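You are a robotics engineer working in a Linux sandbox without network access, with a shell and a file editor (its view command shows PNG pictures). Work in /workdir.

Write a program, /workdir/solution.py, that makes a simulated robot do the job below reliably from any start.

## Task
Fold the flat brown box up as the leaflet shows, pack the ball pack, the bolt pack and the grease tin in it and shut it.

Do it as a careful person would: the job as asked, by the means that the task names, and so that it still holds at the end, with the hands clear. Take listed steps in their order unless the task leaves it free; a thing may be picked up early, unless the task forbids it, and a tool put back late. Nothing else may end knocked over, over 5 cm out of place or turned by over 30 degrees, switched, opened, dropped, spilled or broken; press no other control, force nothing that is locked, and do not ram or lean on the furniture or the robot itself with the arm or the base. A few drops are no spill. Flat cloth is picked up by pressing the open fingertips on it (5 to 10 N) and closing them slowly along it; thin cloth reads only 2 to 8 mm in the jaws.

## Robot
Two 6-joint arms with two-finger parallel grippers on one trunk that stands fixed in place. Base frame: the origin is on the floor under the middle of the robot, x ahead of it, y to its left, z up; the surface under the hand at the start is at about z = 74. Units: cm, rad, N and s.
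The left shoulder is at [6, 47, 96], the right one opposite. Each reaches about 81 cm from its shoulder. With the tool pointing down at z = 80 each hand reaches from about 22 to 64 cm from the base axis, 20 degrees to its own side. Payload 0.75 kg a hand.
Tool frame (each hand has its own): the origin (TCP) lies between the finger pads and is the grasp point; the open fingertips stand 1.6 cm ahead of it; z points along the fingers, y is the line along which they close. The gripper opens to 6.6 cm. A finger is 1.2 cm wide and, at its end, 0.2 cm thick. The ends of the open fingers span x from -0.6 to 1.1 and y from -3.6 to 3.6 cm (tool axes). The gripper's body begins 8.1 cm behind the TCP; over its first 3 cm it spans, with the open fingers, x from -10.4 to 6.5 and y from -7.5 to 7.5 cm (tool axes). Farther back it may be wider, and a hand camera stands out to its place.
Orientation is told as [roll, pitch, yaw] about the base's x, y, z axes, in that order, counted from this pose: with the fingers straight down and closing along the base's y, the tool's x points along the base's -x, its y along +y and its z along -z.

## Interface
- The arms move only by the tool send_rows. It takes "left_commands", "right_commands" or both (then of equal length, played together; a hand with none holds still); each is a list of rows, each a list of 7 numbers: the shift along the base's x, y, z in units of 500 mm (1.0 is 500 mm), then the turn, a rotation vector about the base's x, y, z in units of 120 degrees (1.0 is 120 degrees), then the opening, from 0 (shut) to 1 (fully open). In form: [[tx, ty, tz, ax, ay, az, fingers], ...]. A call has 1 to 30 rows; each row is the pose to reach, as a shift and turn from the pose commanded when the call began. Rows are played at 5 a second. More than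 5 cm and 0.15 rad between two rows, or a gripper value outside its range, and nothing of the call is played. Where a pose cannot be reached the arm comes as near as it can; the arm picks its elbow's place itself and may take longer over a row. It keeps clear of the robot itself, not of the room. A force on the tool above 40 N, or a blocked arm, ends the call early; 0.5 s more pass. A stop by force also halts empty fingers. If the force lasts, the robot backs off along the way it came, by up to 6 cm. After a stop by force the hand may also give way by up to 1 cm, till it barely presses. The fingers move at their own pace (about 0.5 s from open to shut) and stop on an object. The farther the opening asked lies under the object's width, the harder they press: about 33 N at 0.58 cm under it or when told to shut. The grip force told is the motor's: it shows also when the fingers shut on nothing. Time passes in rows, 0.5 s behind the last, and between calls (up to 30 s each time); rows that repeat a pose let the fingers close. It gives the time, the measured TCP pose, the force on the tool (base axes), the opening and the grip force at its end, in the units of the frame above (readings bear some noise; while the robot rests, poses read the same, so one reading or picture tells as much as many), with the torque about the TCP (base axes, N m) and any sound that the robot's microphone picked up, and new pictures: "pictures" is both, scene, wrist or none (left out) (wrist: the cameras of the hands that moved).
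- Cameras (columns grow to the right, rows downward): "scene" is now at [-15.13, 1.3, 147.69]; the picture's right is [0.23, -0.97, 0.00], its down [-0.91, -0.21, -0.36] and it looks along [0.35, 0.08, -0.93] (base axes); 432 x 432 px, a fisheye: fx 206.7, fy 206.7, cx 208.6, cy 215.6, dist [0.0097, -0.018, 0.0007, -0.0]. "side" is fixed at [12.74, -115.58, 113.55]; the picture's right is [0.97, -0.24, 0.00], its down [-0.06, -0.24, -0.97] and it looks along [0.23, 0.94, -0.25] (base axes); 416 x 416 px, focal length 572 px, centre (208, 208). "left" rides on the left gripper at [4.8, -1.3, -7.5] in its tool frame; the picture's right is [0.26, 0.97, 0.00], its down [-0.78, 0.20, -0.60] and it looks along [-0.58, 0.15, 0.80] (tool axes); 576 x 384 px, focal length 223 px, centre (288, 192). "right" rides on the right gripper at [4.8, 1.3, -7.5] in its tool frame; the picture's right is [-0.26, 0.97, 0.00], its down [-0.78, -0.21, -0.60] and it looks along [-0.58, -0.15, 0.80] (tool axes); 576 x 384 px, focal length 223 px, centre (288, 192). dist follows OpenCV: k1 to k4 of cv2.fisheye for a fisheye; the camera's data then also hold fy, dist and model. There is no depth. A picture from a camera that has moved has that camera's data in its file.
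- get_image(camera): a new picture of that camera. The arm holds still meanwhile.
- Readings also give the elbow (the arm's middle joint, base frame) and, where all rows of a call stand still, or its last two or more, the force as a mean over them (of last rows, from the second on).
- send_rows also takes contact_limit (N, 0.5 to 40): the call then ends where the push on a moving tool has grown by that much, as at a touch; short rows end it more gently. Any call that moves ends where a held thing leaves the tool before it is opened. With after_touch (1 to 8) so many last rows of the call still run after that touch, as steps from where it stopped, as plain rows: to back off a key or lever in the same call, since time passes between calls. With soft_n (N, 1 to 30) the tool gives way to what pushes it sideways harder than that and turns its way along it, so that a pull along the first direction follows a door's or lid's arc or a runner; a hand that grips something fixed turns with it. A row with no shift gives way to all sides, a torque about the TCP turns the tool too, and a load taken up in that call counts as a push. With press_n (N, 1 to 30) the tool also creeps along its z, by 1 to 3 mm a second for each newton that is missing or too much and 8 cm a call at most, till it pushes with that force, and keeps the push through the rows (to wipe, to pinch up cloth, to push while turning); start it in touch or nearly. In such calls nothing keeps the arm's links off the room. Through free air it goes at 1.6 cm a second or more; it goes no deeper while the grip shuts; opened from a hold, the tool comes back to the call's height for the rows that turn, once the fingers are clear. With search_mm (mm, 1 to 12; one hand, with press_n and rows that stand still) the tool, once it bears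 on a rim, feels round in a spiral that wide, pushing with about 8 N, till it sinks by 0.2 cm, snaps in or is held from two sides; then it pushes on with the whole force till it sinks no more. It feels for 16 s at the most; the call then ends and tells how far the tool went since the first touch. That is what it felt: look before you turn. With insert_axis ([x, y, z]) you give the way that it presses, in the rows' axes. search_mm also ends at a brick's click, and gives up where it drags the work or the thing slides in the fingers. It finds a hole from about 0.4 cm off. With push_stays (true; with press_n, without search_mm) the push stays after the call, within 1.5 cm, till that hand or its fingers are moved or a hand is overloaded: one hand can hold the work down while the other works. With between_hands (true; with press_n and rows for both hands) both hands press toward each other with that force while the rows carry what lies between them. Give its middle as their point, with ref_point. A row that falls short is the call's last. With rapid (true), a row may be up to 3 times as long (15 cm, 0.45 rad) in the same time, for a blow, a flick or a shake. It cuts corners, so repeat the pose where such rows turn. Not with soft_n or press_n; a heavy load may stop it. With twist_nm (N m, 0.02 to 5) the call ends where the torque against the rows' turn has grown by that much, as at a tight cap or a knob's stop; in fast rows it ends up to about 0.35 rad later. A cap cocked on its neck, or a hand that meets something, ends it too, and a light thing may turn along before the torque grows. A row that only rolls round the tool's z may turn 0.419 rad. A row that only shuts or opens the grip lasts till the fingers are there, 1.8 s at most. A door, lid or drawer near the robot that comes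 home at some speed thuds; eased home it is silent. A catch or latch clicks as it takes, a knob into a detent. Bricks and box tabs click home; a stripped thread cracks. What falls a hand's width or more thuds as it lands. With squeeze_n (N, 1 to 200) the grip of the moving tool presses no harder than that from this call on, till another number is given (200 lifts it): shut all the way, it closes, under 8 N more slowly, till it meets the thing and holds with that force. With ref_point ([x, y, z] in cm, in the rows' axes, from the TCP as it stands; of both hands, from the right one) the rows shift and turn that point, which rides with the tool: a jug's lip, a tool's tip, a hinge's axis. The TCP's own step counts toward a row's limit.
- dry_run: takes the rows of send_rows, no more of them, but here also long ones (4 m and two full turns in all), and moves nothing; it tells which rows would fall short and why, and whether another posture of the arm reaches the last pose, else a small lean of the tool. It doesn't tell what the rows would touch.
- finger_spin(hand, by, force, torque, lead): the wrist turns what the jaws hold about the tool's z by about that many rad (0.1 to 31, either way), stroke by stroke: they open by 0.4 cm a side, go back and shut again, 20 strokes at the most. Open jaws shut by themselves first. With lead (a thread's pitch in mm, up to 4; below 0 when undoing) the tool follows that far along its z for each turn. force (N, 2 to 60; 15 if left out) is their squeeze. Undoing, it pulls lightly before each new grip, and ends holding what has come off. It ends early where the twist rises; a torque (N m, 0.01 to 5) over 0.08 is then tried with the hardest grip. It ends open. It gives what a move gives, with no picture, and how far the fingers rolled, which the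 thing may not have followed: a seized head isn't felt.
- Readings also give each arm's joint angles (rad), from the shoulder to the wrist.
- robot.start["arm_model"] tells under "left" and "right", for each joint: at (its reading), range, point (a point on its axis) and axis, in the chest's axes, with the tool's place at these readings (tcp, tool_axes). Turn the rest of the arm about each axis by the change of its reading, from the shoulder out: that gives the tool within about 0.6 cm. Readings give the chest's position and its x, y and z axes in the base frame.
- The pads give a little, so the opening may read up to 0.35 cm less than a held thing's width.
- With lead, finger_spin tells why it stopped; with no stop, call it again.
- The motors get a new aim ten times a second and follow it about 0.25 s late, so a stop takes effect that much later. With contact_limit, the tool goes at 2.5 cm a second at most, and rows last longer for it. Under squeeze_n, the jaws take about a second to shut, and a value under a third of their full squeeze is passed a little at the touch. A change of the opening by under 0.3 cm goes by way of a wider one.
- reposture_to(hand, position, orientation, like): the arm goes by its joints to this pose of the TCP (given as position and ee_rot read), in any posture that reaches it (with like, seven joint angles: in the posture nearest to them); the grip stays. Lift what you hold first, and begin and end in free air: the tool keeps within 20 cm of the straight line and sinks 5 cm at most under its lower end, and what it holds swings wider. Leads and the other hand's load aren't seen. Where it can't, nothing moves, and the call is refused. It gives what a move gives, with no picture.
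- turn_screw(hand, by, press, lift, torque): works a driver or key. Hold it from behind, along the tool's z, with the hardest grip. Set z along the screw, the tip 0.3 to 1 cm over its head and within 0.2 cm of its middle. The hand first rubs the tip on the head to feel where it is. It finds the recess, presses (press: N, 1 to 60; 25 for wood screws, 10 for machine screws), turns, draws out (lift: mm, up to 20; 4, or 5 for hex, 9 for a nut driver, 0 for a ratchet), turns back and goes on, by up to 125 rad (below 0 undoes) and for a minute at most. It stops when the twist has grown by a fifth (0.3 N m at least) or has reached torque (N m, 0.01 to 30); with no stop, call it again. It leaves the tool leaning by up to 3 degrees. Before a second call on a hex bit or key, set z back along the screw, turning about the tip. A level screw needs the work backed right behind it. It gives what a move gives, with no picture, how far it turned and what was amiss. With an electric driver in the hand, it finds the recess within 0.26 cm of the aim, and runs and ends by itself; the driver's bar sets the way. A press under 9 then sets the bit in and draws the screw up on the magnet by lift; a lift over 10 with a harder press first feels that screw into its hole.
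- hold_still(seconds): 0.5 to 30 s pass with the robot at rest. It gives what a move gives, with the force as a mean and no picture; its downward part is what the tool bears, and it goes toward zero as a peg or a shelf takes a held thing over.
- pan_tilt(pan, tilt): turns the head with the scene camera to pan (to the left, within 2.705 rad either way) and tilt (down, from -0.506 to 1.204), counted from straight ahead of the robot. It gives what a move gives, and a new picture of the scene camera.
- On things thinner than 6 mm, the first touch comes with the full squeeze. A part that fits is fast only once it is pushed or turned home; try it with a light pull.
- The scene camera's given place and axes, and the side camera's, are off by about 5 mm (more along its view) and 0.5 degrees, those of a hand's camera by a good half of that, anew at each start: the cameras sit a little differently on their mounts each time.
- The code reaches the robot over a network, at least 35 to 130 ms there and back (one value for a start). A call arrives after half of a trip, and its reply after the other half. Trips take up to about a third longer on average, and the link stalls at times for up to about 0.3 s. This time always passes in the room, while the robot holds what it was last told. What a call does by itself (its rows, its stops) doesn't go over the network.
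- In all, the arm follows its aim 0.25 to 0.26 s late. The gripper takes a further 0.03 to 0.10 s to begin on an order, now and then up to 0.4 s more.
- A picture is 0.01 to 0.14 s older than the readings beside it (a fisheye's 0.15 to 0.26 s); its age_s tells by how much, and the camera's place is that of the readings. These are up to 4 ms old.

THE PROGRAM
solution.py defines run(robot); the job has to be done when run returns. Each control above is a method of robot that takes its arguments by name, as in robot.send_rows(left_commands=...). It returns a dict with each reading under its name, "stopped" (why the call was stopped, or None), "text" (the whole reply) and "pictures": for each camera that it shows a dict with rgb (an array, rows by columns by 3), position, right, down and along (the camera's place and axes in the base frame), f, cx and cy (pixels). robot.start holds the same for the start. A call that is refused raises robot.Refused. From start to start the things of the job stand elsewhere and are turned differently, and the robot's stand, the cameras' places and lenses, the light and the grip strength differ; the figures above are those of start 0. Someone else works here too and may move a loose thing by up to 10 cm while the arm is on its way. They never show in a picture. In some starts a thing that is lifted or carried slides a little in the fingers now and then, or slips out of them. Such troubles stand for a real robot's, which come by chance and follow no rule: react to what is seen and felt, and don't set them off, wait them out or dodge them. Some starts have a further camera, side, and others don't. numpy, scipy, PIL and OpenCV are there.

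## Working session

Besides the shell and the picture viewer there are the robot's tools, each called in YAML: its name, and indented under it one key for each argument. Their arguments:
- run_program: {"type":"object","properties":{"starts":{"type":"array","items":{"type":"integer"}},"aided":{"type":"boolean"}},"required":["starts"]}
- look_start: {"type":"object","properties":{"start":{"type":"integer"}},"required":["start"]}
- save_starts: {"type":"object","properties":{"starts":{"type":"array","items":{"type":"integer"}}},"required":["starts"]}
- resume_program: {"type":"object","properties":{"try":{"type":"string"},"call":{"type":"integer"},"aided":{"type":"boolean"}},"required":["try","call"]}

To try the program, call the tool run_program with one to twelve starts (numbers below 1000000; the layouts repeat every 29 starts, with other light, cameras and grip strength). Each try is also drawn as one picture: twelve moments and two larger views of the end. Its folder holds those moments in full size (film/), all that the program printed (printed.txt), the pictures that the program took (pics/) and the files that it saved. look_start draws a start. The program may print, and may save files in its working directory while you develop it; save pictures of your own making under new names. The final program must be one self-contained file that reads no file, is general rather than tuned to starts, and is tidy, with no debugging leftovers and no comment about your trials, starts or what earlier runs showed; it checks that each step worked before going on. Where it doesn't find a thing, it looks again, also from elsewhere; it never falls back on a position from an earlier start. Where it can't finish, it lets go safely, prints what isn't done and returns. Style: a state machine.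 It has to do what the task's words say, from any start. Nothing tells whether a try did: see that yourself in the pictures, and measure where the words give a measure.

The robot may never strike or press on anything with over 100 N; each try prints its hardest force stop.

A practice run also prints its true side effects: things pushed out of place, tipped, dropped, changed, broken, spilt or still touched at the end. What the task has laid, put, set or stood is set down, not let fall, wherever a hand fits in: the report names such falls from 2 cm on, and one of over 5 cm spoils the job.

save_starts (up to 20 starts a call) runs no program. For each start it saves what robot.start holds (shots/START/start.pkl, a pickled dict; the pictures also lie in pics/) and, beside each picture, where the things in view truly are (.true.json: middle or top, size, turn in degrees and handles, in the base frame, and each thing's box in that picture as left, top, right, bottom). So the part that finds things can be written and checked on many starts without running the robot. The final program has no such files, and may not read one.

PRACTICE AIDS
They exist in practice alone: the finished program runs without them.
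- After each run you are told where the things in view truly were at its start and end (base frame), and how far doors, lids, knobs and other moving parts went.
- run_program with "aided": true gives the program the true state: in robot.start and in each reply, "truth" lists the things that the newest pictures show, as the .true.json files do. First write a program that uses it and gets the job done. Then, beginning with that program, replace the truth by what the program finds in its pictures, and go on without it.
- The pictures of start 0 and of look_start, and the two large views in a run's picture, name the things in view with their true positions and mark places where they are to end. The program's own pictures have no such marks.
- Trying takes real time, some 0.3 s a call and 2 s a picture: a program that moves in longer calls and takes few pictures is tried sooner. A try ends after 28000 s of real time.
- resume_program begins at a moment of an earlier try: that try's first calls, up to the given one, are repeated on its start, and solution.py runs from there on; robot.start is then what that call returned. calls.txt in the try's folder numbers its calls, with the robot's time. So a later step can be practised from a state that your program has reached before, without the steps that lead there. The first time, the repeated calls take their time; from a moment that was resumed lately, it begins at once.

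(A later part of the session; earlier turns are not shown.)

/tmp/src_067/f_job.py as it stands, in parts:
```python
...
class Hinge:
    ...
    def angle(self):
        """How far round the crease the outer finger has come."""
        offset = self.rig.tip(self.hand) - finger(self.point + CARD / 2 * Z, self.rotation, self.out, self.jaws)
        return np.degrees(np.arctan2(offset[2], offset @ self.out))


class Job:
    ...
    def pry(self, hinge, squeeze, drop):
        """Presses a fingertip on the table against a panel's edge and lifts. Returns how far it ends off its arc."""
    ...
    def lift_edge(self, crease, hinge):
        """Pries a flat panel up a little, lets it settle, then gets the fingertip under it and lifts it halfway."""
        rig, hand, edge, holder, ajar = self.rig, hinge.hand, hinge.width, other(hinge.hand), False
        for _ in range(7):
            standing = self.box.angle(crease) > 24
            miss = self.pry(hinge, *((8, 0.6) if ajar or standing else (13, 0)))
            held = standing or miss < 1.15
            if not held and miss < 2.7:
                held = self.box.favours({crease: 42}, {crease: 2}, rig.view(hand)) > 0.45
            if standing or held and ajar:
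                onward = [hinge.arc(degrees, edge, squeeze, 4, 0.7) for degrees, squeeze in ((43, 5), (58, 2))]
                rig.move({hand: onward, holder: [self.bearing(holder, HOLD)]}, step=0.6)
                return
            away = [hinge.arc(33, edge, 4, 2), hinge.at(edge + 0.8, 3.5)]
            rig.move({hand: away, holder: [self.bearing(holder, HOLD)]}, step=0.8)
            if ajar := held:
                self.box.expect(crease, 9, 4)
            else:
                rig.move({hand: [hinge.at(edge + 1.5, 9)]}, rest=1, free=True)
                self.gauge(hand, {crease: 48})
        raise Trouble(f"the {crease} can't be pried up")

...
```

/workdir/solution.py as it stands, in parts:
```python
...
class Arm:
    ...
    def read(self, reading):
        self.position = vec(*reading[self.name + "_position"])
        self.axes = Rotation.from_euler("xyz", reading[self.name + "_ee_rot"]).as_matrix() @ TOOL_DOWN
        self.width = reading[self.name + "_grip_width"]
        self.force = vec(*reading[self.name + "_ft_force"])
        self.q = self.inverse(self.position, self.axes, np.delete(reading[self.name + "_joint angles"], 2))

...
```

```bash
cd /workdir; cat src/c_track.py src/e_items.py
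```

```text
# ---------------------------------------------------------------- seeing the box

class Camera:
    """A picture with its camera's place."""

    def __init__(self, picture):
        self.picture = picture
        self.eye = vec(*picture["position"])
        self.axes = np.column_stack([picture[key] for key in ("right", "down", "along")])
        self.f = picture["f"]

    def move(self, pivot, rotation, shift):
        self.eye, self.axes = pivot + rotation @ (self.eye - pivot) + shift, rotation @ self.axes

    def project(self, points):
        """Pixel columns and rows, counted from the middle of the first pixel."""
        local, p = (points - self.eye) @ self.axes, self.picture
        if p.get("model") == "fisheye":
            radius = np.maximum(np.hypot(local[..., 0], local[..., 1]), 1e-9)
            angle = np.arctan2(radius, local[..., 2])
            scale = angle * np.polyval([*p["dist"][::-1], 1], angle ** 2) / radius
        else:
            scale = 1 / np.maximum(local[..., 2], 0.05)
        return local[..., :2] * scale[..., None] * (p["f"], p.get("fy", p["f"])) + (p["cx"] - 0.5, p["cy"] - 0.5)

    def plan_view(self, xs, ys, height):
        """The picture as it would look from above on a level plane; rows go with x, columns with y."""
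        points = np.stack(np.broadcast_arrays(xs[:, None], ys[None], height), -1)
        pixels = self.project(points).astype(np.float32)
        return cv2.remap(self.picture["rgb"], pixels[..., 0], pixels[..., 1], cv2.INTER_LINEAR)


def brownness(rgb):
    rgb = rgb.astype(np.float32) + 10
    return np.log(rgb[..., 0] / rgb[..., 2])


class View:
    """A picture's feature maps, with the state of the arms when it was taken."""

    def __init__(self, name, picture, arms):
        self.name, self.picture = name, picture
        smooth = cv2.GaussianBlur(picture["rgb"].astype(np.float32), (0, 0), 0.6)
        self.brown, self.light = brownness(smooth), np.log(smooth.mean(2) + 10)
        self.covered = np.zeros(self.brown.shape, np.uint8)
        self.blockers = np.vstack([arm.spheres() for hand, arm in arms.items() if hand != name])
        if name in arms:
            arm = self.arm = arms[name]
            self.q, self.width = arm.q, arm.width
            self.cover_fingers()

    def cover_fingers(self):
        camera = Camera(self.picture)
        point, rotation = self.arm.forward(self.q)[:2]
        for s in (-1, 1):
            corners = vec(*[(x, s * (self.width / 2 + y), z) for x, y, z in FINGER])
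            hull = cv2.convexHull(np.clip(camera.project(point + corners @ rotation.T), -3000, 3000).astype(np.int32))
            cv2.fillConvexPoly(self.covered, hull, 1)
        self.covered = cv2.dilate(self.covered, np.ones((15, 15), np.uint8))

    def shows(self, camera, points):
        """Which points lie in the picture with no arm before them."""
        distance = np.linalg.norm(points - camera.eye, axis=1, keepdims=True)
        balls = self.blockers[:, :3] - camera.eye
        ahead = (points - camera.eye) / distance @ balls.T
        along = np.clip(ahead, 0, distance)
        clear = ((balls ** 2).sum(1) - 2 * along * ahead + along ** 2 > self.blockers[:, 3] ** 2).all(1)
        pixels = camera.project(points)
        return clear & ((pixels > 2) & (pixels < vec(*self.brown.shape[::-1]) - 3)).all(1)

    def profiles(self, image, pixels, normals, offsets, order=1, outside=np.nan):
        at = pixels[:, None] + offsets[None, :, None] * normals[:, None]
        return map_coordinates(image, [at[..., 1], at[..., 0]], order=order, cval=outside)

    def steps(self, image, pixels, normals, reach):
        """How much the image falls across each normal, at offsets within the reach; NaN where it is covered."""
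        offsets = np.arange(-reach - 1.5, reach + 1.6, 0.5)
        values = self.profiles(image, pixels, normals, offsets)
        values[self.profiles(self.covered, pixels, normals, offsets, 0, 1) > 0] = np.nan
        return values[:, :-6] - values[:, 6:], offsets[3:-3]


FINGER = [(x, y, z) for z, xs, ys in ((1.55, (-0.15, 0.9), (0, 0.15)), (-3.0, (-2.2, 2.2), (0.3, 2.35)),
                                      (-4.7, (-2.9, 2.9), (0.4, 2.7))) for x in xs for y in ys]
FINGER_EDGES = [((0.88, 0, 1.55), (-0.12, 0, 1.55)), ((-0.12, 0, 1.55), (-0.72, 0.1, 0.05)),
                ((0.88, 0.1, 1.55), (1.18, 0.83, 0.05))]


def peaks(strength, offsets):
    """The place and height of each profile's highest peak."""
    strength = np.nan_to_num(strength)
    best, height = strength.argmax(1), strength.max(1)
    near = np.abs(np.arange(len(offsets)) - best[:, None]) < 5
    weight = np.clip(strength - 0.5 * height[:, None], 0, None) * near
    inside = (best > 0) & (best < len(offsets) - 1)
    return (weight * offsets).sum(1) / np.maximum(weight.sum(1), 1e-9), height * inside


class Tracker:
    """Kalman filter over the box's place and creases and the errors of the arms and cameras."""

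    PLACE, ANGLES, SCENE, JITTER = slice(0, 3), slice(3, 17), slice(17, 23), slice(47, 53)
    JOINTS = {"left": slice(23, 29), "right": slice(35, 41)}
    STRETCH = {"left": slice(29, 32), "right": slice(41, 44)}
    MOUNT = {"left": slice(32, 35), "right": slice(44, 47)}

    def __init__(self, arms):
        self.arms = arms
        self.x = np.zeros(53)
        self.x[0] = 40
        self.half_brown = dict.fromkeys((*HANDS, "scene"), 0.3)  # for each camera, the shade between card and table
        arm = [0.02, 0.015, 0.015, 0.05, 0.04, 0.04] + [0.15, 0.15, 0.4] + [0.3] * 3
        self.cov = np.diag(np.square([2, 2, 0.1] + [0.002] * 14 + [0.5] * 3 + [0.01] * 3 + 2 * arm + [0.1] * 6))

    @property
    def origin(self):
        return vec(self.x[0], self.x[1], TABLE)

    @property
    def axes(self):
        return spin(Z, self.x[2])

    def angle(self, crease):
        return np.degrees(self.x[3 + CREASES.index(crease)])

    def angles(self, supposed):
        """All creases' angles in radians, with some supposed to stand otherwise."""
        return [np.radians(supposed[name]) if name in supposed else angle
                for name, angle in zip(CREASES, self.x[self.ANGLES])]

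    def poses(self, supposed=()):
        return panel_poses(self.x[self.PLACE], self.angles(supposed))

    def point(self, panel, flat, supposed=()):
        """Where a point of the flat blank is, in the box's frame."""
        rotations, shifts = self.poses(supposed)
        return (rotations[NAMES.index(panel)] @ flat + shifts[NAMES.index(panel)] - self.origin) @ self.axes

    def reset(self, index, value, spread):
        self.x[index] = value
        self.cov[index, :] = self.cov[:, index] = 0
        self.cov[index, index] = spread ** 2

    def expect(self, crease, degrees, spread):
        self.reset(3 + CREASES.index(crease), np.radians(degrees), np.radians(spread))

    def loosen(self, shift, degrees):
        """The box may have moved by about that much."""
        self.cov[self.PLACE, self.PLACE] += np.diag(np.square([shift, shift, np.radians(degrees)]))

    def camera(self, view):
        """The view's camera at its true place, and the twist (about the origin) that each state gives it."""
        camera, x = Camera(view.picture), self.x
        twists = np.zeros((len(x), 6))

        def free(part, pivot):
            camera.move(pivot, matrix(x[part][3:]), x[part][:3])
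            twists[part] = np.block([[np.eye(3), np.zeros((3, 3))], [np.cross(pivot, np.eye(3)), np.eye(3)]])

        if view.name == "scene":
            free(self.SCENE, camera.eye)
            return camera, twists
        hand = view.name
        read, read_axes = view.arm.forward(view.q)[:2]
        true, axes, jacobian, joints = view.arm.forward(view.q + x[self.JOINTS[hand]])
        camera.move(read, axes @ read_axes.T, true - read + axes @ (x[self.STRETCH[hand]] + x[self.MOUNT[hand]]))
        twists[self.JOINTS[hand]] = np.c_[np.cross(joints, jacobian[3:].T), jacobian[3:].T]
        twists[self.STRETCH[hand], :3] = twists[self.MOUNT[hand], :3] = axes.T
        free(self.JITTER, true)
        return camera, twists

    def edges(self, view, camera, poses):
        """The card's edges that the camera sees with no card behind them: points, panels, pixels, outward normals."""
        rotations, shifts = poses[0][EDGE_PANELS], poses[1][EDGE_PANELS]
        points = np.einsum("nij,nj->ni", rotations, EDGE_POINTS) + shifts
        outward, face = np.einsum("nij,nj->ni", rotations, EDGE_NORMALS), rotations[:, :, 2]
        distance = np.linalg.norm(points - camera.eye, axis=1, keepdims=True)
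        sight = (points - camera.eye) / distance
        across = unit(np.cross(np.cross(face, outward), sight))
        across *= np.sign((across * outward).sum(1, keepdims=True))
        seen = np.abs((face * sight).sum(1)) > 0.12
        seen &= first_card(poses, camera.eye, points - 0.05 * outward) > 1 - 0.5 / distance[:, 0]
        points = points + face * np.sign((across * face).sum(1, keepdims=True)) * CARD / 2
        beyond = first_card(poses, camera.eye, points + across * np.maximum(3 * distance / camera.f, 0.3))
        seen &= np.isinf(beyond) & view.shows(camera, points)
        pixels = camera.project(points)
        tangent = camera.project(points + 0.05 * np.cross(face, outward)) - pixels
        normals = unit(tangent[:, ::-1] * (1, -1))
        normals *= np.sign((normals * (camera.project(points + 0.05 * across) - pixels)).sum(1, keepdims=True))
        return points[seen], EDGE_PANELS[seen], pixels[seen], normals[seen]

    def sensitivity(self, camera, twists, poses, points, panels, normals):
        """Pixels that each edge point moves along its normal, per unit of each state."""
        pixels = camera.project(points)
        slope = np.stack([((camera.project(points + 0.01 * e) - pixels) * normals).sum(1) / 0.01 for e in np.eye(3)], 1)
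        twists = -twists
        twists[0, :3], twists[1, :3], twists[2] = X, Y, np.r_[np.cross(self.origin, Z), Z]
        for k, name in enumerate(CREASES, 1):
            axis, point = poses[0][k] @ PANELS[name][2], poses[0][k] @ vec(*PANELS[name][1], 0) + poses[1][k]
            twists[2 + k] = np.r_[np.cross(point, axis), axis]
        rates = np.c_[slope, np.cross(points, slope)] @ twists.T
        rates[:, self.ANGLES] *= CARRIES[panels]
        return rates, np.linalg.norm(slope, axis=1)

    def update(self, view):
        """Fits the model to the card's outline. Returns 1 if the picture fits, -1 if not, 0 if it shows little."""
        for k, spread in zip(range(47, 53), [0.1] * 3 + [0.005] * 3):
            self.reset(k, 0, spread)
        prior, precision = self.x.copy(), np.linalg.inv(self.cov)
        cov, expected, count = self.cov, 0, 0
        for shrink in (1, 0.7, 0.45, 0.3, 0.18, 0.1, 0, 0):
            (camera, twists), poses = self.camera(view), self.poses()
            points, panels, pixels, normals = self.edges(view, camera, poses)
            if len(points) < 10:
                break
            rates, scale = self.sensitivity(camera, twists, poses, points, panels, normals)
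            reach = np.clip(3 * shrink * np.sqrt(((rates @ self.cov) * rates).sum(1)), 2 + 0.2 * scale, 45)
            steps, offsets = view.steps(view.brown, pixels, normals, np.ceil(reach.max()))
            shown = np.isfinite(steps[:, len(offsets) // 2])
            miss, height = peaks(steps * np.clip(1.5 - np.abs(offsets) / reach[:, None], 0, 1), offsets)
            found = shown & (height > 0.12)
            noise = np.hypot(0.5, 0.12 * scale)
            tolerance = np.maximum(noise, reach / 4)
            state = self.x
            for _ in range(5):
                residual = miss - rates @ (state - self.x)
                weight = found / (1 + (residual / tolerance) ** 2) ** 2 / (2 * np.hypot(noise, shrink * reach / 4)) ** 2
                cov = np.linalg.inv(precision + rates.T @ (weight[:, None] * rates))
                state = prior + cov @ rates.T @ (weight * (miss + rates @ (self.x - prior)))
            self.x = state
            expected, count = shown.sum(), (found & (np.abs(residual) < 2 * noise)).sum()
        fits = count >= max(expected / 2, 20)
        if fits:
            self.cov = (cov + cov.T) / 2
            on_edges = view.profiles(view.brown, pixels + miss[:, None] * normals, normals, np.zeros(1))
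            self.half_brown[view.name] = np.median(on_edges[found])
        else:
            self.x = prior
        for hand, arm in self.arms.items():
            arm.offsets, arm.stretch = self.x[self.JOINTS[hand]].copy(), self.x[self.STRETCH[hand]].copy()
        return 1 if fits else -int(expected >= 30 and count < 0.4 * expected)

    def locate(self, views):
        """Takes the place within 4 cm and 15 degrees of the supposed one where the card's outline shows best."""
        tries = vec(*product(np.linspace(-1, 1, 13), repeat=3))
        moves, scores = tries * (4, 4, np.radians(15)), -8 * (tries ** 2).sum(1)
        turns = matrix(moves[:, 2:] * Z)
        for view in views:
            camera = self.camera(view)[0]
            points, _, _, normals = self.edges(view, camera, self.poses())
            turned = (points - self.origin) @ turns.transpose(0, 2, 1) + self.origin
            pixels = camera.project(turned + (moves * (1, 1, 0))[:, None])
            across = normals * 0.6 * camera.f / np.linalg.norm(points - camera.eye, axis=1, keepdims=True)
            brown = np.where(view.covered, np.nan, view.brown)
            inside, outside = (map_coordinates(brown, (pixels + s * across).T[::-1], order=0, cval=np.nan)
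                               for s in (-1, 1))
            scores += np.nansum(np.clip((inside - outside) / 0.25, -1, 1), 0)
        self.x[self.PLACE] += moves[scores.argmax()]
        self.loosen(0.7, 2.5)

    def favours(self, first, second, *views):
        """Of the places where two sets of crease angles would look different, the share that looks like the first."""
        votes = np.concatenate([self.votes(view, first, second) for view in views])
        return (votes.sum() + 3) / (len(votes) + 6)

    def votes(self, view, first, second):
        """For each place where the two sets of angles would look different, whether it looks like the first."""
        camera, guesses = self.camera(view)[0], [self.poses(first), self.poses(second)]
        moving = CARRIES[FACE_PANELS][:, [CREASES.index(name) for name in {**first, **second}]].any(1)
        panels = FACE_PANELS[moving]
        points = np.vstack([np.einsum("nij,nj->ni", rotations[panels], FACE_POINTS[moving]) + shifts[panels]
                            for rotations, shifts in guesses])
        points = points[view.shows(camera, points)]
        columns, rows = np.round(camera.project(points)).astype(int).T
        card = [np.isfinite(first_card(poses, camera.eye, points)) for poses in guesses]
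        telling = (card[0] != card[1]) & (view.covered[rows, columns] == 0)
        agrees = (view.brown[rows, columns] > self.half_brown[view.name]) == card[0]
        return agrees[telling]

    def find_mount(self, view):
        """Finds how a hand's camera sits on its mount from where the open fingertips show."""
        point, rotation = view.arm.forward(view.q)[:2]
        ends = vec(*[[(x, s * (view.width / 2 + y), z) for x, y, z in edge] for s in (-1, 1) for edge in FINGER_EDGES])
        parts = np.linspace(0.2, 0.8, 7)[:, None, None]
        points = (ends[:, 0] + parts * (ends[:, 1] - ends[:, 0])).reshape(-1, 3)
        tangents = np.tile(ends[:, 1] - ends[:, 0], (len(parts), 1))
        middles = 0.3 * X + np.sign(points[:, 1:2]) * (view.width / 2 + 0.4) * Y
        camera, shift = Camera(view.picture), np.zeros(3)

        def pixels(local):
            return camera.project(point + (local - shift) @ rotation.T)

        for reach in (14, 8, 4, 3):
            at = pixels(points)
            normals = unit((pixels(points + 0.05 * tangents) - at)[:, ::-1] * (1, -1))
            normals *= np.sign((normals * (at - pixels(middles))).sum(1, keepdims=True))
            offsets = np.arange(-reach - 1, reach + 1.1, 0.5)
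            values = np.exp(view.profiles(view.light, at, normals, offsets))
            miss, height = peaks(values[:, 4:] - values[:, :-4], offsets[2:-2])
            rates = np.stack([((pixels(points - 0.01 * e) - at) * normals).sum(1) / 0.01 for e in np.eye(3)], 1)
            step = np.zeros(3)
            for _ in range(5):
                weight = (height > 15) / (1 + ((miss - rates @ step) / (reach / 3)) ** 2)
                precision = rates.T @ (weight[:, None] * rates) + 10 * np.eye(3)
                step = np.linalg.solve(precision, rates.T @ (weight * miss) - 10 * shift)
            shift = shift + step
        if np.mean((height > 15) & (np.abs(miss) < 1.5)) < 0.6:
            return False
        for k, value in enumerate(shift):
            self.reset(self.MOUNT[view.name].start + k, value, 0.05)
        return True

    def search(self, view, turns, stands):
        """Searches the table for the box's shape, in these turns and stands of its creases. Returns if it shows."""
        cell, span = 0.5, 36
        camera = self.camera(view)[0]
        xs, ys = np.arange(25 - span, 60 + span, cell), np.arange(-35 - span, 20 + span, cell)
        plan = camera.plan_view(xs, ys, TABLE + CARD)
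        brown = brownness(plan)
        table = (xs[:, None] > 25) & (xs[:, None] < 65) & (np.abs(ys + 10) < 40) & (plan.max(2) > 70)
        low, high = np.percentile(brown[table], (25, 94))
        evidence = np.clip((brown - (low + high) / 2) / (high - low + 1e-6) * 4, -1, 1)
        evidence = (evidence * (plan.max(2) > 70) * (xs[:, None] > 23)).astype(np.float32)
        found = []
        for stand, yaw in product(stands, self.x[2] + np.radians(turns)):
            shape = np.zeros((int(2 * span / cell) + 1,) * 2, np.float32)
            for rotation, shift, outline in zip(*panel_poses((*self.x[:2], yaw), self.angles(stand)), OUTLINES):
                rays = outline @ rotation.T + shift - camera.eye
                shadow = camera.eye + rays * (TABLE + CARD / 2 - camera.eye[2]) / rays[:, 2:]
                corners = ((shadow - self.origin)[:, 1::-1] + span) / cell
                cv2.fillConvexPoly(shape, np.round(corners).astype(np.int32), 1)
            shape = 2 * shape - cv2.dilate(shape, np.ones((9, 9), np.uint8))
            _, score, _, (column, row) = cv2.minMaxLoc(cv2.matchTemplate(evidence, shape, cv2.TM_CCORR))
            found.append((score / np.abs(shape).sum(), (xs[row] + span, ys[column] + span, yaw), stand))
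        score, place, stand = max(found, key=lambda match: match[0])
        before = self.x.copy(), self.cov.copy()
        self.x[self.PLACE] = place
        self.loosen(1.0, 3)
        for crease, degrees in stand.items():
            self.expect(crease, degrees, 7)
        if score > 0.4 and self.update(view) >= 0:
            return True
        self.x, self.cov = before
        return False

# ---------------------------------------------------------------- seeing the table and the things to pack

ITEM_HEIGHT, GRIP_HEIGHT = 2.0, 0.6
WITHIN_REACH = ((20, 71), (-9, 47))  # of the left hand, in x and y


class Item:
    """A thing to pack: its top is a rim of one colour round a white label."""

    def __init__(self, name, tint, size, label, berth):
        self.name, self.tint, self.size, self.label, self.berth = name, tint, vec(*size), vec(*label), vec(*berth, CARD)
        self.round = size[0] == size[1]
        self.centre, self.yaw, self.fell = None, 0.0, False

    def template(self, cell, yaw):
        """Weights that reward colour on the rim and punish it on the label and round the thing."""
        steps = np.arange(-int(5 / cell), int(5 / cell) + 1) * cell
        local = np.stack(np.meshgrid(steps, steps, indexing="ij"), -1) @ turn(Z, yaw)[:2, :2]

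        def beyond(size):
            return np.linalg.norm(local, axis=-1) - size[0] / 2 if self.round else (np.abs(local) - size / 2).max(-1)

        label, body = beyond(self.label), beyond(self.size)
        parts = ((label > 0) & (body < 0), 1), ((label < 0) & (label > -1), -1), ((body > 1.0) & (body < 2.0), -0.9)
        return sum(weight * part / part.sum() for part, weight in parts).astype(np.float32)

    def find(self, camera, near=None, floor=0.0):
        """Searches the table or the box's floor, near a point or all over. Returns whether the thing shows there."""
        bounds, cell, enough = (WITHIN_REACH, 0.15, 0.26) if near is None else (near[:2, None] + (-6, 6), 0.1, 0.2)
        xs, ys = (np.arange(low - 5, high + 5, cell) for low, high in bounds)
        plan = camera.plan_view(xs, ys, TABLE + floor + ITEM_HEIGHT).astype(np.float32)
        logs = np.log(plan + 25)
        table = (plan.max(2) > 70) & (brownness(plan) < 0.3)
        if table.any():
            logs -= np.median(logs[table], 0)
        colour = np.clip(self.tint(*np.moveaxis(logs, 2, 0)), 0, None) * (plan.max(2) > 35)
        evidence = np.tanh(colour / 0.25).astype(np.float32)
        best = enough
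        for yaw in [0] if self.round else np.arange(-90, 90, 4):
            template = self.template(cell, yaw)
            _, score, _, (column, row) = cv2.minMaxLoc(cv2.matchTemplate(evidence, template, cv2.TM_CCORR))
            if score > best:
                best, self.yaw = score, float(yaw)
                self.centre = vec(xs[row + len(template) // 2], ys[column + len(template) // 2], TABLE + floor)
        return best > enough


def things_to_pack():
    return [Item("ball pack", lambda r, g, b: np.minimum(b - g, (b - r) / 2), (5.4, 3.8), (4.65, 3.1), (-3.0, 2.7)),
            Item("bolt pack", lambda r, g, b: g - np.maximum(r, b), (5.6, 3.4), (4.85, 2.75), (3.1, 2.7)),
            Item("grease tin", lambda r, g, b: (r - g - 1.5 * np.abs(g - b)) / 2, (5.4, 5.4), (3.8, 3.8), (0, -3.5))]


class Table:
    """From a picture of the scene: the table's near and left edges, the leaflet's foot, and where the table is bare."""

    CELL = 0.4

    def __init__(self, camera):
        xs, ys = np.arange(14, 76, self.CELL), np.arange(-50, 56, self.CELL)
        self.points = np.stack(np.broadcast_arrays(xs[:, None], ys[None], TABLE), -1)
        plan = cv2.GaussianBlur(camera.plan_view(xs, ys, TABLE).astype(np.float32), (0, 0), 0.8)
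        middle = (xs > 33) & (xs < 58)
        plan /= np.median(plan[middle][:, (ys > 15) & (ys < 27)])
        along_x, along_y = (np.roll(plan, -2, k) - np.roll(plan, 2, k) for k in (0, 1))
        self.left = self.first_edge(ys, np.percentile(np.abs(along_y[middle]).max(2), 40, 0), ys > 22, 0.07)
        brightening = np.clip(along_x.min(2) / 0.15, 0, 1) * (ys < self.left)
        lengths = self.CELL * brightening.sum(1)
        self.near = self.first_edge(xs[::-1], lengths[::-1], xs[::-1] < 38, 26)
        self.leaflet = self.first_edge(xs, brightening[:, (ys > -25) & (ys < -5)].mean(1), xs > self.near + 20, 0.5)
        self.cluttered = np.hypot(np.abs(along_x).max(2), np.abs(along_y).max(2)) > 0.25
        self.cluttered &= (xs[:, None] > self.near + 1.5) & (ys < self.left - 1.5)
        self.aside = min(self.left - 3.6, INNER_END + 8)  # the y at which things are out of the card's way

    @staticmethod
    def first_edge(places, strengths, allowed, enough):
        for k in np.flatnonzero(allowed[:-4]):
            if strengths[k] > enough:
                weights = np.clip(strengths[k:k + 6] - enough, 0, None)
                return weights @ places[k:k + 6] / weights.sum()
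        raise Trouble("the table's edges and the leaflet don't all show")

    def bare_spots(self, vacated):
        """Points well on the table that have nothing near them, once a thing is taken from the vacated point."""
        self.cluttered &= np.linalg.norm(self.points - vacated, axis=-1) > 6.5
        room = self.CELL * cv2.distanceTransform((~self.cluttered).astype(np.uint8), cv2.DIST_L2, 5)
        x, y, _ = np.moveaxis(self.points, 2, 0)
        return self.points[(room > 4.2) & (x > max(self.near + 3.8, 30)) & (y < self.left - 3.2)]
```

```bash
cd /workdir; python3 - <<'E'
p='src/f_job.py'
s=open(p).read()
old='''        for _ in range(7):
            standing = self.box.angle(crease) > 24
            miss = self.pry(hinge, *((8, 0.6) if ajar or standing else (13, 0)))
'''
new='''        for firmly in (13, 14.5, 16, 16, 14.5, 16, 16):
            standing = self.box.angle(crease) > 24
            miss = self.pry(hinge, *((8, 0.6) if ajar or standing else (firmly, 0)))
'''
assert old in s
s=s.replace(old,new)
open(p,'w').write(s)
E
python3 dev/mk.py final; wc -l solution.py; awk 'length>120' solution.py | wc -l; python3 -m pyflakes solution.py 2>&1 | head; python3 -c "import solution; print('ok')"; grep -n "print\|open(" solution.py; grep -n "#" solution.py
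```

```text
1613 solution.py
0
python3.13: No module named pyflakes
ok
1605:            print(f"Trouble in '{state}': {trouble}")
1610:                print("Not done:", ", ".join(order[order.index(state):-1]))
1613:    print("The box is folded, packed and shut.")
25:# ---------------------------------------------------------------- geometry (cm)
58:# ---------------------------------------------------------------- the blank
59:# Box frame: origin on the table under the middle of the box floor, y toward the
60:# front wall, x toward the far side wall. Outlines run anticlockwise on the flat blank.
82:PANELS = {  # name: parent, a point on the crease, the crease's axis, outline
159:# ---------------------------------------------------------------- the arms
163:TIP = vec(0.38, 0, 1.55)  # between the fingertips, tool frame
165:FRICTION_LAG = vec(0.0053, 0.0115, 0.007, 0.002, 0.0013, 0.004)  # rad; the shoulder's goes with its load
166:SAG = vec(0, 0.0054, 0.001, 0, 0.004, 0)  # rad per N m of the hand's weight
167:STIFFNESS = vec(80, 250, 200, 25, 120, 25)  # N m per rad
310:# ---------------------------------------------------------------- seeing the box
420:        self.half_brown = dict.fromkeys((*HANDS, "scene"), 0.3)  # for each camera, the shade between card and table
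655:# ---------------------------------------------------------------- moving and looking
772:# ---------------------------------------------------------------- seeing the table and the things to pack
775:WITHIN_REACH = ((20, 71), (-9, 47))  # of the left hand, in x and y
844:        self.aside = min(self.left - 3.6, INNER_END + 8)  # the y at which things are out of the card's way
862:# ---------------------------------------------------------------- the job
864:TIP_CORNER = 0.52  # from the middle of a fingertip to its corner
865:TUCK = 4.28  # depth of the wings and the flap
866:DOUBLE_WALL = 0.92  # the most that the jaws read on the front wall when its tabs stand over their slots
868:ON_FRONT_WALL, ON_FLOOR = (0, 10.5, 25), (0, 2, 15)  # where the left hand presses to slide the card, and its lean
869:OVER_THINGS, OVER_WALL = 2.8, 7.3  # how high things are carried
870:SHUT_PLACE = (37.5, -4, 0)  # where both hands reach round the box to shut it
874:HOLD = 22  # N with which one hand pins the card while the other folds it
921:    # -------------------------------------------------------- finding things
989:    # -------------------------------------------------------- moving the things to pack
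1094:    # -------------------------------------------------------- holding and sliding the card
1140:            box.x[Tracker.PLACE] = x, y, np.radians(yaw - alone * twist / 2)  # under one hand it may not turn along
1145:    # -------------------------------------------------------- folding
1423:    # -------------------------------------------------------- shutting
1558:# ---------------------------------------------------------------- the state machine
```

run_program:
  starts: [107,108,110,111,114,87,90,94,97,100,103,115]

```text
start 107: the program ran to its end; ended at 841 s after 443 calls; force stops 0; side effects: none; picture: runs/069_start107/film.png
truly, at the start (base frame, cm): flat brown box middle [43.7, -23.2, 74.1], turned 156.0 degrees; ball pack middle [66.2, 11.2, 75.0], turned 110.0 degrees; flat brown box inside top [43.7, -23.4, 74.3], turned 156.0 degrees; bolt pack middle [52.9, -0.8, 75.0], turned 49.0 degrees; grease tin middle [56.5, 10.2, 75.0], turned -149.0 degrees; flat brown box right back ear middle [29.0, -28.4, 74.1], turned to 0.0 degrees (shut 90.0, open 0.0); flat brown box right side middle [33.4, -18.6, 74.1], turned to -0.0 degrees (shut 90.0, open 0.0); flat brown box back wall middle [39.3, -33.1, 74.1], turned to -0.0 degrees (shut 90.0, open 0.0); flat brown box right lid wing middle [25.7, -38.7, 74.1], turned to 0.0 degrees (shut 90.0, open 0.0); flat brown box right front ear middle [37.8, -8.8, 74.1], turned to -0.0 degrees (shut 90.0, open 0.0); flat brown box lid middle [35.2, -42.5, 74.1], turned to -0.0 degrees (shut 90.0, open 0.0); flat brown box front wall middle [48.1, -13.3, 74.1], turned to -0.0 degrees (shut 90.0, open 0.0); flat brown box left back ear middle [49.7, -37.6, 74.1], turned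 to 0.0 degrees (shut 90.0, open 0.0); flat brown box left side middle [54.1, -27.8, 74.1], turned to -0.0 degrees (shut 90.0, open 0.0); flat brown box wall top middle [49.3, -10.6, 74.1], turned to -0.0 degrees (shut 90.0, open 0.0); flat brown box inner wall middle [50.5, -7.9, 74.1], turned to -0.0 degrees (shut 90.0, open 0.0)
truly, at the end (base frame, cm): flat brown box middle [37.6, -3.8, 74.1], turned -172.0 degrees; ball pack middle [34.4, -1.4, 75.3], turned 97.0 degrees; flat brown box inside top [37.7, -4.0, 74.3], turned -172.0 degrees; bolt pack middle [40.4, -0.5, 75.3], turned 99.0 degrees; grease tin middle [38.3, -7.1, 75.3], turned 174.0 degrees; flat brown box wall top middle [36.5, 4.0, 79.5], turned to 89.0 degrees (shut 90.0, open 0.0); flat brown box right back ear middle [33.1, -12.3, 76.8], turned to 90.0 degrees (shut 90.0, open 0.0); flat brown box front wall middle [36.5, 4.3, 76.8], turned to 89.5 degrees (shut 90.0, open 0.0); flat brown box left front ear middle [42.2, 4.8, 76.8], turned to 89.6 degrees (shut 90.0, open 0.0); flat brown box back wall middle [38.8, -11.9, 76.8], turned to 90.4 degrees (shut 90.0, open 0.0); flat brown box inner wall middle [36.6, 3.6, 76.8], turned to 90.2 degrees (shut 90.0, open 0.0); flat brown box lid flap middle [36.6, 3.3, 76.6], turned to 88.2 degrees (shut 90.0, open 0.0); flat brown box right front ear middle [30.8, 3.2, 76.8], turned to 89.6 degrees (shut 90.0, open 0.0); flat brown box left back ear middle [44.4, -10.7, 76.8], turned to 90.0 degrees (shut 90.0, open 0.0); flat brown box lid middle [37.7, -4.2, 79.1], turned to 92.0 degrees (shut 90.0, open 0.0); flat brown box right lid wing middle [29.5, -5.2, 77.1], turned to 88.0 degrees (shut 90.0, open 0.0)
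truly, parts that move: flat brown box right back ear turns from 90 (shut) to 0 (open) degrees: 0 at the start, -51.1 to 144.9 on the way, 90 at the end; flat brown box right side turns from 90 (shut) to 0 (open) degrees: -0 at the start, -0.5 to 152.5 on the way, 89.5 at the end; flat brown box back wall turns from 90 (shut) to 0 (open) degrees: -0 at the start, -1 to 90.5 on the way, 90.4 at the end; flat brown box right lid wing turns from 90 (shut) to 0 (open) degrees: 0 at the start, -1.8 to 117.2 on the way, 88 at the end; flat brown box right front ear turns from 90 (shut) to 0 (open) degrees: -0 at the start, -51.1 to 145.3 on the way, 89.6 at the end; flat brown box lid turns from 90 (shut) to 0 (open) degrees: -0 at the start, -0.9 to 92 on the way, 92 at the end; flat brown box front wall turns from 90 (shut) to 0 (open) degrees: -0 at the start, -0.6 to 90.5 on the way, 89.5 at the end; flat brown box left back ear turns from 90 (shut) to 0 (open) degrees: 0 at the start, -66.1 to 145.4 on the way, 90 at the end
The box is folded, packed and shut.

start 108: the program ran to its end; ended at 835 s after 429 calls; force stops 0; side effects: none; picture: runs/069_start108/film.png
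truly, at the start (base frame, cm): flat brown box middle [43.5, -19.5, 74.1], turned 161.0 degrees; ball pack middle [44.4, 12.3, 75.0], turned 61.0 degrees; flat brown box inside top [43.4, -19.7, 74.3], turned 161.0 degrees; bolt pack middle [51.4, 23.4, 75.0], turned -80.0 degrees; grease tin middle [54.1, 11.0, 75.0], turned -128.0 degrees; flat brown box right side middle [32.8, -15.8, 74.1], turned to -0.0 degrees (shut 90.0, open 0.0); flat brown box right front ear middle [36.3, -5.7, 74.1], turned to -0.0 degrees (shut 90.0, open 0.0); flat brown box right back ear middle [29.3, -26.0, 74.2], turned to 0.0 degrees (shut 90.0, open 0.0); flat brown box back wall middle [40.0, -29.8, 74.1], turned to -0.0 degrees (shut 90.0, open 0.0); flat brown box inner wall middle [48.9, -3.7, 74.1], turned to 0.0 degrees (shut 90.0, open 0.0); flat brown box front wall middle [47.0, -9.3, 74.1], turned to -0.0 degrees (shut 90.0, open 0.0); flat brown box wall top middle [47.9, -6.4, 74.1], turned to 0.0 degrees (shut 90.0, open 0.0); flat brown box left side middle [54.2, -23.2, 74.1], turned to -0.0 degrees (shut 90.0, open 0.0); flat brown box right lid wing middle [26.8, -36.5, 74.1], turned to 0.0 degrees (shut 90.0, open 0.0); flat brown box lid middle [36.6, -39.5, 74.1], turned to 0.0 degrees (shut 90.0, open 0.0); flat brown box left back ear middle [50.7, -33.3, 74.2], turned to 0.0 degrees (shut 90.0, open 0.0)
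truly, at the end (base frame, cm): flat brown box middle [38.3, -3.3, 74.1], turned -174.0 degrees; ball pack middle [35.2, -0.9, 75.3], turned 95.0 degrees; flat brown box inside top [38.3, -3.5, 74.3], turned -174.0 degrees; bolt pack middle [41.1, -0.4, 75.3], turned -82.0 degrees; grease tin middle [38.7, -6.8, 75.3], turned -139.0 degrees; flat brown box wall top middle [37.5, 4.5, 79.5], turned to 89.2 degrees (shut 90.0, open 0.0); flat brown box front wall middle [37.4, 4.8, 76.8], turned to 89.5 degrees (shut 90.0, open 0.0); flat brown box inner wall middle [37.5, 4.1, 76.8], turned to 90.0 degrees (shut 90.0, open 0.0); flat brown box left front ear middle [43.2, 5.1, 76.8], turned to 89.6 degrees (shut 90.0, open 0.0); flat brown box right back ear middle [33.4, -11.7, 76.8], turned to 90.0 degrees (shut 90.0, open 0.0); flat brown box back wall middle [39.2, -11.4, 76.8], turned to 90.5 degrees (shut 90.0, open 0.0); flat brown box right front ear middle [31.7, 3.9, 76.8], turned to 89.6 degrees (shut 90.0, open 0.0); flat brown box lid flap middle [37.5, 3.8, 76.6], turned to 88.2 degrees (shut 90.0, open 0.0); flat brown box left back ear middle [44.8, -10.5, 76.8], turned to 90.0 degrees (shut 90.0, open 0.0); flat brown box lid middle [38.3, -3.8, 79.1], turned to 92.0 degrees (shut 90.0, open 0.0); flat brown box right lid wing middle [30.1, -4.4, 77.1], turned to 88.0 degrees (shut 90.0, open 0.0)
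truly, parts that move: flat brown box right side turns from 90 (shut) to 0 (open) degrees: -0 at the start, -0 to 153 on the way, 89.5 at the end; flat brown box right front ear turns from 90 (shut) to 0 (open) degrees: -0 at the start, -52.9 to 144.7 on the way, 89.6 at the end; flat brown box right back ear turns from 90 (shut) to 0 (open) degrees: 0 at the start, -52.8 to 144.3 on the way, 90 at the end; flat brown box back wall turns from 90 (shut) to 0 (open) degrees: -0 at the start, -1.1 to 90.5 on the way, 90.5 at the end; flat brown box inner wall turns from 90 (shut) to 0 (open) degrees: 0 at the start, 0 to 108.9 on the way, 90 at the end; flat brown box front wall turns from 90 (shut) to 0 (open) degrees: -0 at the start, -0.1 to 90.5 on the way, 89.5 at the end; flat brown box wall top turns from 90 (shut) to 0 (open) degrees: 0 at the start, -0.3 to 97 on the way, 89.2 at the end; flat brown box left side turns from 90 (shut) to 0 (open) degrees: -0 at the start, -0 to 158.3 on the way, 89.5 at the end
The box is folded, packed and shut.

start 110: the program ran to its end; ended at 815 s after 422 calls; force stops 0; side effects: none; picture: runs/069_start110/film.png
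truly, at the start (base frame, cm): flat brown box middle [39.8, -19.7, 74.1], turned 176.0 degrees; ball pack middle [29.0, 14.4, 75.0], turned 83.0 degrees; flat brown box inside top [39.8, -19.9, 74.3], turned 176.0 degrees; bolt pack middle [55.1, 12.4, 75.0], turned -121.0 degrees; grease tin middle [44.1, 22.3, 75.0], turned 108.0 degrees; flat brown box inner wall middle [40.9, -3.0, 74.1], turned to -0.0 degrees (shut 90.0, open 0.0); flat brown box wall top middle [40.7, -5.9, 74.1], turned to -0.0 degrees (shut 90.0, open 0.0); flat brown box right side middle [28.5, -19.0, 74.1], turned to -0.0 degrees (shut 90.0, open 0.0); flat brown box right front ear middle [29.2, -8.2, 74.1], turned to -0.0 degrees (shut 90.0, open 0.0); flat brown box front wall middle [40.5, -8.9, 74.1], turned to -0.0 degrees (shut 90.0, open 0.0); flat brown box right back ear middle [27.8, -29.7, 74.1], turned to 0.0 degrees (shut 90.0, open 0.0); flat brown box back wall middle [39.1, -30.5, 74.1], turned to -0.0 degrees (shut 90.0, open 0.0); flat brown box left side middle [51.1, -20.4, 74.1], turned to -0.0 degrees (shut 90.0, open 0.0); flat brown box left front ear middle [51.7, -9.7, 74.1], turned to -0.0 degrees (shut 90.0, open 0.0); flat brown box left back ear middle [50.4, -31.2, 74.1], turned to 0.0 degrees (shut 90.0, open 0.0); leaflet middle [64.4, -18.7, 87.3], turned -92.0 degrees
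truly, at the end (base frame, cm): flat brown box middle [37.9, -4.0, 74.1], turned -175.0 degrees; ball pack middle [34.5, -1.3, 75.3], turned 96.0 degrees; flat brown box inside top [37.9, -4.2, 74.3], turned -175.0 degrees; bolt pack middle [40.8, -1.2, 75.3], turned -84.0 degrees; grease tin middle [38.3, -7.7, 75.3], turned 113.0 degrees; flat brown box wall top middle [37.1, 3.8, 79.5], turned to 89.6 degrees (shut 90.0, open 0.0); flat brown box right back ear middle [32.9, -12.4, 76.8], turned to 90.0 degrees (shut 90.0, open 0.0); flat brown box back wall middle [38.6, -12.2, 76.8], turned to 90.4 degrees (shut 90.0, open 0.0); flat brown box front wall middle [37.1, 4.1, 76.8], turned to 89.5 degrees (shut 90.0, open 0.0); flat brown box inner wall middle [37.2, 3.4, 76.8], turned to 89.6 degrees (shut 90.0, open 0.0); flat brown box left front ear middle [42.8, 4.3, 76.8], turned to 89.6 degrees (shut 90.0, open 0.0); flat brown box right front ear middle [31.4, 3.2, 76.8], turned to 89.6 degrees (shut 90.0, open 0.0); flat brown box lid flap middle [37.2, 3.1, 76.6], turned to 88.2 degrees (shut 90.0, open 0.0); flat brown box left back ear middle [44.3, -11.3, 76.8], turned to 90.0 degrees (shut 90.0, open 0.0); leaflet middle [64.4, -18.7, 87.3], turned -92.0 degrees; flat brown box lid middle [37.9, -4.5, 79.1], turned to 92.0 degrees (shut 90.0, open 0.0)
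truly, parts that move: flat brown box inner wall turns from 90 (shut) to 0 (open) degrees: -0 at the start, -0 to 109 on the way, 89.6 at the end; flat brown box wall top turns from 90 (shut) to 0 (open) degrees: -0 at the start, -0.3 to 97.5 on the way, 89.6 at the end; flat brown box right side turns from 90 (shut) to 0 (open) degrees: -0 at the start, -0 to 154.8 on the way, 89.7 at the end; flat brown box right front ear turns from 90 (shut) to 0 (open) degrees: -0 at the start, -58.7 to 144.7 on the way, 89.6 at the end; flat brown box front wall turns from 90 (shut) to 0 (open) degrees: -0 at the start, -0.1 to 90.5 on the way, 89.5 at the end; flat brown box right back ear turns from 90 (shut) to 0 (open) degrees: 0 at the start, -58.7 to 144.9 on the way, 90 at the end; flat brown box back wall turns from 90 (shut) to 0 (open) degrees: -0 at the start, -1 to 90.5 on the way, 90.4 at the end; flat brown box left side turns from 90 (shut) to 0 (open) degrees: -0 at the start, -0 to 158 on the way, 90 at the end
The box is folded, packed and shut.

start 111: the program ran to its end; ended at 828 s after 425 calls; force stops 0; side effects: none; picture: runs/069_start111/film.png
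truly, at the start (base frame, cm): flat brown box middle [29.1, -10.4, 74.1], turned 178.0 degrees; ball pack middle [37.6, 21.3, 75.0], turned -36.0 degrees; flat brown box inside top [29.1, -10.6, 74.3], turned 178.0 degrees; bolt pack middle [28.4, 16.9, 75.0], turned 145.0 degrees; grease tin middle [48.0, 25.9, 75.0], turned -176.0 degrees; flat brown box front wall middle [29.5, 0.4, 74.1], turned to -0.0 degrees (shut 90.0, open 0.0); flat brown box wall top middle [29.6, 3.4, 74.1], turned to -0.0 degrees (shut 90.0, open 0.0); flat brown box inner wall middle [29.7, 6.3, 74.1], turned to -0.0 degrees (shut 90.0, open 0.0); flat brown box right front ear middle [18.2, 0.8, 74.1], turned to -0.0 degrees (shut 90.0, open 0.0); flat brown box right side middle [17.8, -10.0, 74.1], turned to -0.0 degrees (shut 90.0, open 0.0); flat brown box left front ear middle [40.8, -0.1, 74.1], turned to -0.0 degrees (shut 90.0, open 0.0); flat brown box left side middle [40.4, -10.9, 74.1], turned to -0.0 degrees (shut 90.0, open 0.0); flat brown box back wall middle [28.6, -21.3, 74.1], turned to -0.0 degrees (shut 90.0, open 0.0); flat brown box right back ear middle [17.3, -20.7, 74.1], turned to 0.0 degrees (shut 90.0, open 0.0); flat brown box left back ear middle [39.9, -21.6, 74.1], turned to 0.0 degrees (shut 90.0, open 0.0); leaflet middle [59.7, -14.0, 87.3], turned -90.0 degrees
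truly, at the end (base frame, cm): flat brown box middle [38.3, -3.1, 74.1], turned -173.0 degrees; ball pack middle [35.2, -0.5, 75.3], turned -85.0 degrees; flat brown box inside top [38.3, -3.2, 74.3], turned -173.0 degrees; bolt pack middle [41.2, 0.3, 75.3], turned 96.0 degrees; grease tin middle [38.8, -6.4, 75.3], turned -169.0 degrees; flat brown box wall top middle [37.3, 4.7, 79.5], turned to 88.4 degrees (shut 90.0, open 0.0); flat brown box front wall middle [37.3, 5.1, 76.8], turned to 89.5 degrees (shut 90.0, open 0.0); flat brown box left front ear middle [43.0, 5.4, 76.8], turned to 89.6 degrees (shut 90.0, open 0.0); flat brown box inner wall middle [37.4, 4.3, 76.9], turned to 90.8 degrees (shut 90.0, open 0.0); flat brown box right back ear middle [33.6, -11.5, 76.8], turned to 90.0 degrees (shut 90.0, open 0.0); flat brown box lid flap middle [37.4, 4.0, 76.6], turned to 88.3 degrees (shut 90.0, open 0.0); flat brown box right front ear middle [31.7, 4.0, 76.8], turned to 89.6 degrees (shut 90.0, open 0.0); flat brown box back wall middle [39.3, -11.1, 76.8], turned to 90.5 degrees (shut 90.0, open 0.0); masking tape middle [62.0, 29.0, 75.2], turned -90.0 degrees; flat brown box left back ear middle [45.0, -10.1, 76.8], turned to 90.0 degrees (shut 90.0, open 0.0); stapler arm middle [63.5, -49.1, 78.1], turned to -0.0 degrees (shut 0.0, open 9.0)
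truly, parts that move: flat brown box front wall turns from 90 (shut) to 0 (open) degrees: -0 at the start, -0.8 to 90.5 on the way, 89.5 at the end; flat brown box wall top turns from 90 (shut) to 0 (open) degrees: -0 at the start, -0.3 to 97.4 on the way, 88.4 at the end; flat brown box inner wall turns from 90 (shut) to 0 (open) degrees: -0 at the start, -0 to 109.2 on the way, 90.8 at the end; flat brown box right front ear turns from 90 (shut) to 0 (open) degrees: -0 at the start, -52.7 to 144.7 on the way, 89.6 at the end; flat brown box right side turns from 90 (shut) to 0 (open) degrees: -0 at the start, -0 to 153 on the way, 89.5 at the end; flat brown box left front ear turns from 90 (shut) to 0 (open) degrees: -0 at the start, -68.5 to 145.6 on the way, 89.6 at the end; flat brown box left side turns from 90 (shut) to 0 (open) degrees: -0 at the start, -0 to 157.9 on the way, 89.6 at the end; flat brown box back wall turns from 90 (shut) to 0 (open) degrees: -0 at the start, -0.6 to 90.5 on the way, 90.5 at the end
The box is folded, packed and shut.

start 114: the program ran to its end; ended at 803 s after 423 calls; force stops 0; side effects: none; picture: runs/069_start114/film.png
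truly, at the start (base frame, cm): flat brown box middle [39.2, -19.1, 74.1], turned -167.0 degrees; ball pack middle [30.9, 19.4, 75.0], turned 7.0 degrees; flat brown box inside top [39.3, -19.3, 74.3], turned -167.0 degrees; bolt pack middle [48.7, 10.9, 75.0], turned -26.0 degrees; grease tin middle [48.8, 1.8, 75.0], turned -12.0 degrees; flat brown box inner wall middle [35.3, -2.8, 74.1], turned to -0.0 degrees (shut 90.0, open 0.0); flat brown box back wall middle [41.7, -29.6, 74.1], turned to -0.0 degrees (shut 90.0, open 0.0); flat brown box left back ear middle [52.7, -26.9, 74.1], turned to 0.0 degrees (shut 90.0, open 0.0); flat brown box lid middle [44.1, -39.6, 74.1], turned to 0.0 degrees (shut 90.0, open 0.0); flat brown box left lid wing middle [54.2, -37.6, 74.1], turned to 0.0 degrees (shut 90.0, open 0.0); flat brown box wall top middle [36.0, -5.6, 74.1], turned to -0.0 degrees (shut 90.0, open 0.0); flat brown box front wall middle [36.7, -8.6, 74.1], turned to -0.0 degrees (shut 90.0, open 0.0); leaflet middle [69.7, -24.0, 87.3], turned -90.0 degrees; flat brown box left side middle [50.2, -16.5, 74.1], turned to -0.0 degrees (shut 90.0, open 0.0); flat brown box right back ear middle [30.7, -32.2, 74.1], turned to 0.0 degrees (shut 90.0, open 0.0); flat brown box right lid wing middle [34.2, -42.3, 74.1], turned to 0.0 degrees (shut 90.0, open 0.0)
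truly, at the end (base frame, cm): flat brown box middle [38.5, -3.8, 74.1], turned -174.0 degrees; ball pack middle [35.3, -1.2, 75.3], turned -83.0 degrees; flat brown box inside top [38.5, -4.0, 74.3], turned -174.0 degrees; bolt pack middle [41.3, -0.5, 75.3], turned -85.0 degrees; grease tin middle [38.8, -7.1, 75.3], turned -22.0 degrees; flat brown box wall top middle [37.7, 4.0, 79.5], turned to 88.9 degrees (shut 90.0, open 0.0); flat brown box front wall middle [37.7, 4.3, 76.8], turned to 89.5 degrees (shut 90.0, open 0.0); flat brown box right back ear middle [33.6, -12.2, 76.8], turned to 90.0 degrees (shut 90.0, open 0.0); flat brown box back wall middle [39.4, -11.9, 76.8], turned to 90.4 degrees (shut 90.0, open 0.0); flat brown box inner wall middle [37.7, 3.6, 76.9], turned to 90.3 degrees (shut 90.0, open 0.0); flat brown box left front ear middle [43.4, 4.5, 76.8], turned to 89.6 degrees (shut 90.0, open 0.0); flat brown box lid flap middle [37.8, 3.3, 76.6], turned to 88.2 degrees (shut 90.0, open 0.0); flat brown box right front ear middle [32.0, 3.4, 76.8], turned to 89.6 degrees (shut 90.0, open 0.0); flat brown box left back ear middle [45.0, -11.0, 76.8], turned to 90.0 degrees (shut 90.0, open 0.0); flat brown box lid middle [38.6, -4.3, 79.1], turned to 92.0 degrees (shut 90.0, open 0.0); leaflet middle [69.7, -24.0, 87.3], turned -90.0 degrees
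truly, parts that move: flat brown box inner wall turns from 90 (shut) to 0 (open) degrees: -0 at the start, -0 to 108.9 on the way, 90.3 at the end; flat brown box back wall turns from 90 (shut) to 0 (open) degrees: -0 at the start, -1 to 90.5 on the way, 90.4 at the end; flat brown box left back ear turns from 90 (shut) to 0 (open) degrees: 0 at the start, -66.6 to 145.7 on the way, 90 at the end; flat brown box lid turns from 90 (shut) to 0 (open) degrees: 0 at the start, -1 to 92 on the way, 92 at the end; flat brown box left lid wing turns from 90 (shut) to 0 (open) degrees: 0 at the start, 0 to 113.4 on the way, 88 at the end; flat brown box wall top turns from 90 (shut) to 0 (open) degrees: -0 at the start, -0.5 to 97.2 on the way, 88.9 at the end; flat brown box front wall turns from 90 (shut) to 0 (open) degrees: -0 at the start, -0.2 to 90.5 on the way, 89.5 at the end; flat brown box left side turns from 90 (shut) to 0 (open) degrees: -0 at the start, -0 to 158.4 on the way, 89.8 at the end
The box is folded, packed and shut.

start 87: the program ran to its end; ended at 770 s after 401 calls; force stops 0; side effects: none; picture: runs/069_start87/film.png
truly, at the start (base frame, cm): flat brown box middle [39.0, -2.7, 74.1], turned 152.0 degrees; ball pack middle [36.6, 17.8, 75.0], turned -179.0 degrees; flat brown box inside top [38.9, -2.8, 74.3], turned 152.0 degrees; bolt pack middle [42.8, 33.5, 75.0], turned -44.0 degrees; grease tin middle [50.2, 20.5, 75.0], turned -164.0 degrees; flat brown box back wall middle [33.9, -12.2, 74.1], turned to -0.0 degrees (shut 90.0, open 0.0); flat brown box right back ear middle [24.0, -6.9, 74.1], turned to 0.0 degrees (shut 90.0, open 0.0); flat brown box right side middle [29.0, 2.6, 74.1], turned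 to -0.0 degrees (shut 90.0, open 0.0); flat brown box left back ear middle [44.0, -17.5, 74.1], turned to 0.0 degrees (shut 90.0, open 0.0); flat brown box lid middle [29.1, -21.3, 74.1], turned to -0.0 degrees (shut 90.0, open 0.0); flat brown box left side middle [49.0, -8.0, 74.1], turned to -0.0 degrees (shut 90.0, open 0.0); flat brown box right lid wing middle [19.9, -16.8, 74.1], turned to 0.0 degrees (shut 90.0, open 0.0); flat brown box front wall middle [44.1, 6.9, 74.1], turned to -0.0 degrees (shut 90.0, open 0.0); flat brown box left lid wing middle [38.0, -26.4, 74.1], turned to 0.0 degrees (shut 90.0, open 0.0); flat brown box right front ear middle [34.1, 12.1, 74.1], turned to -0.0 degrees (shut 90.0, open 0.0); flat brown box wall top middle [45.5, 9.5, 74.1], turned to -0.0 degrees (shut 90.0, open 0.0)
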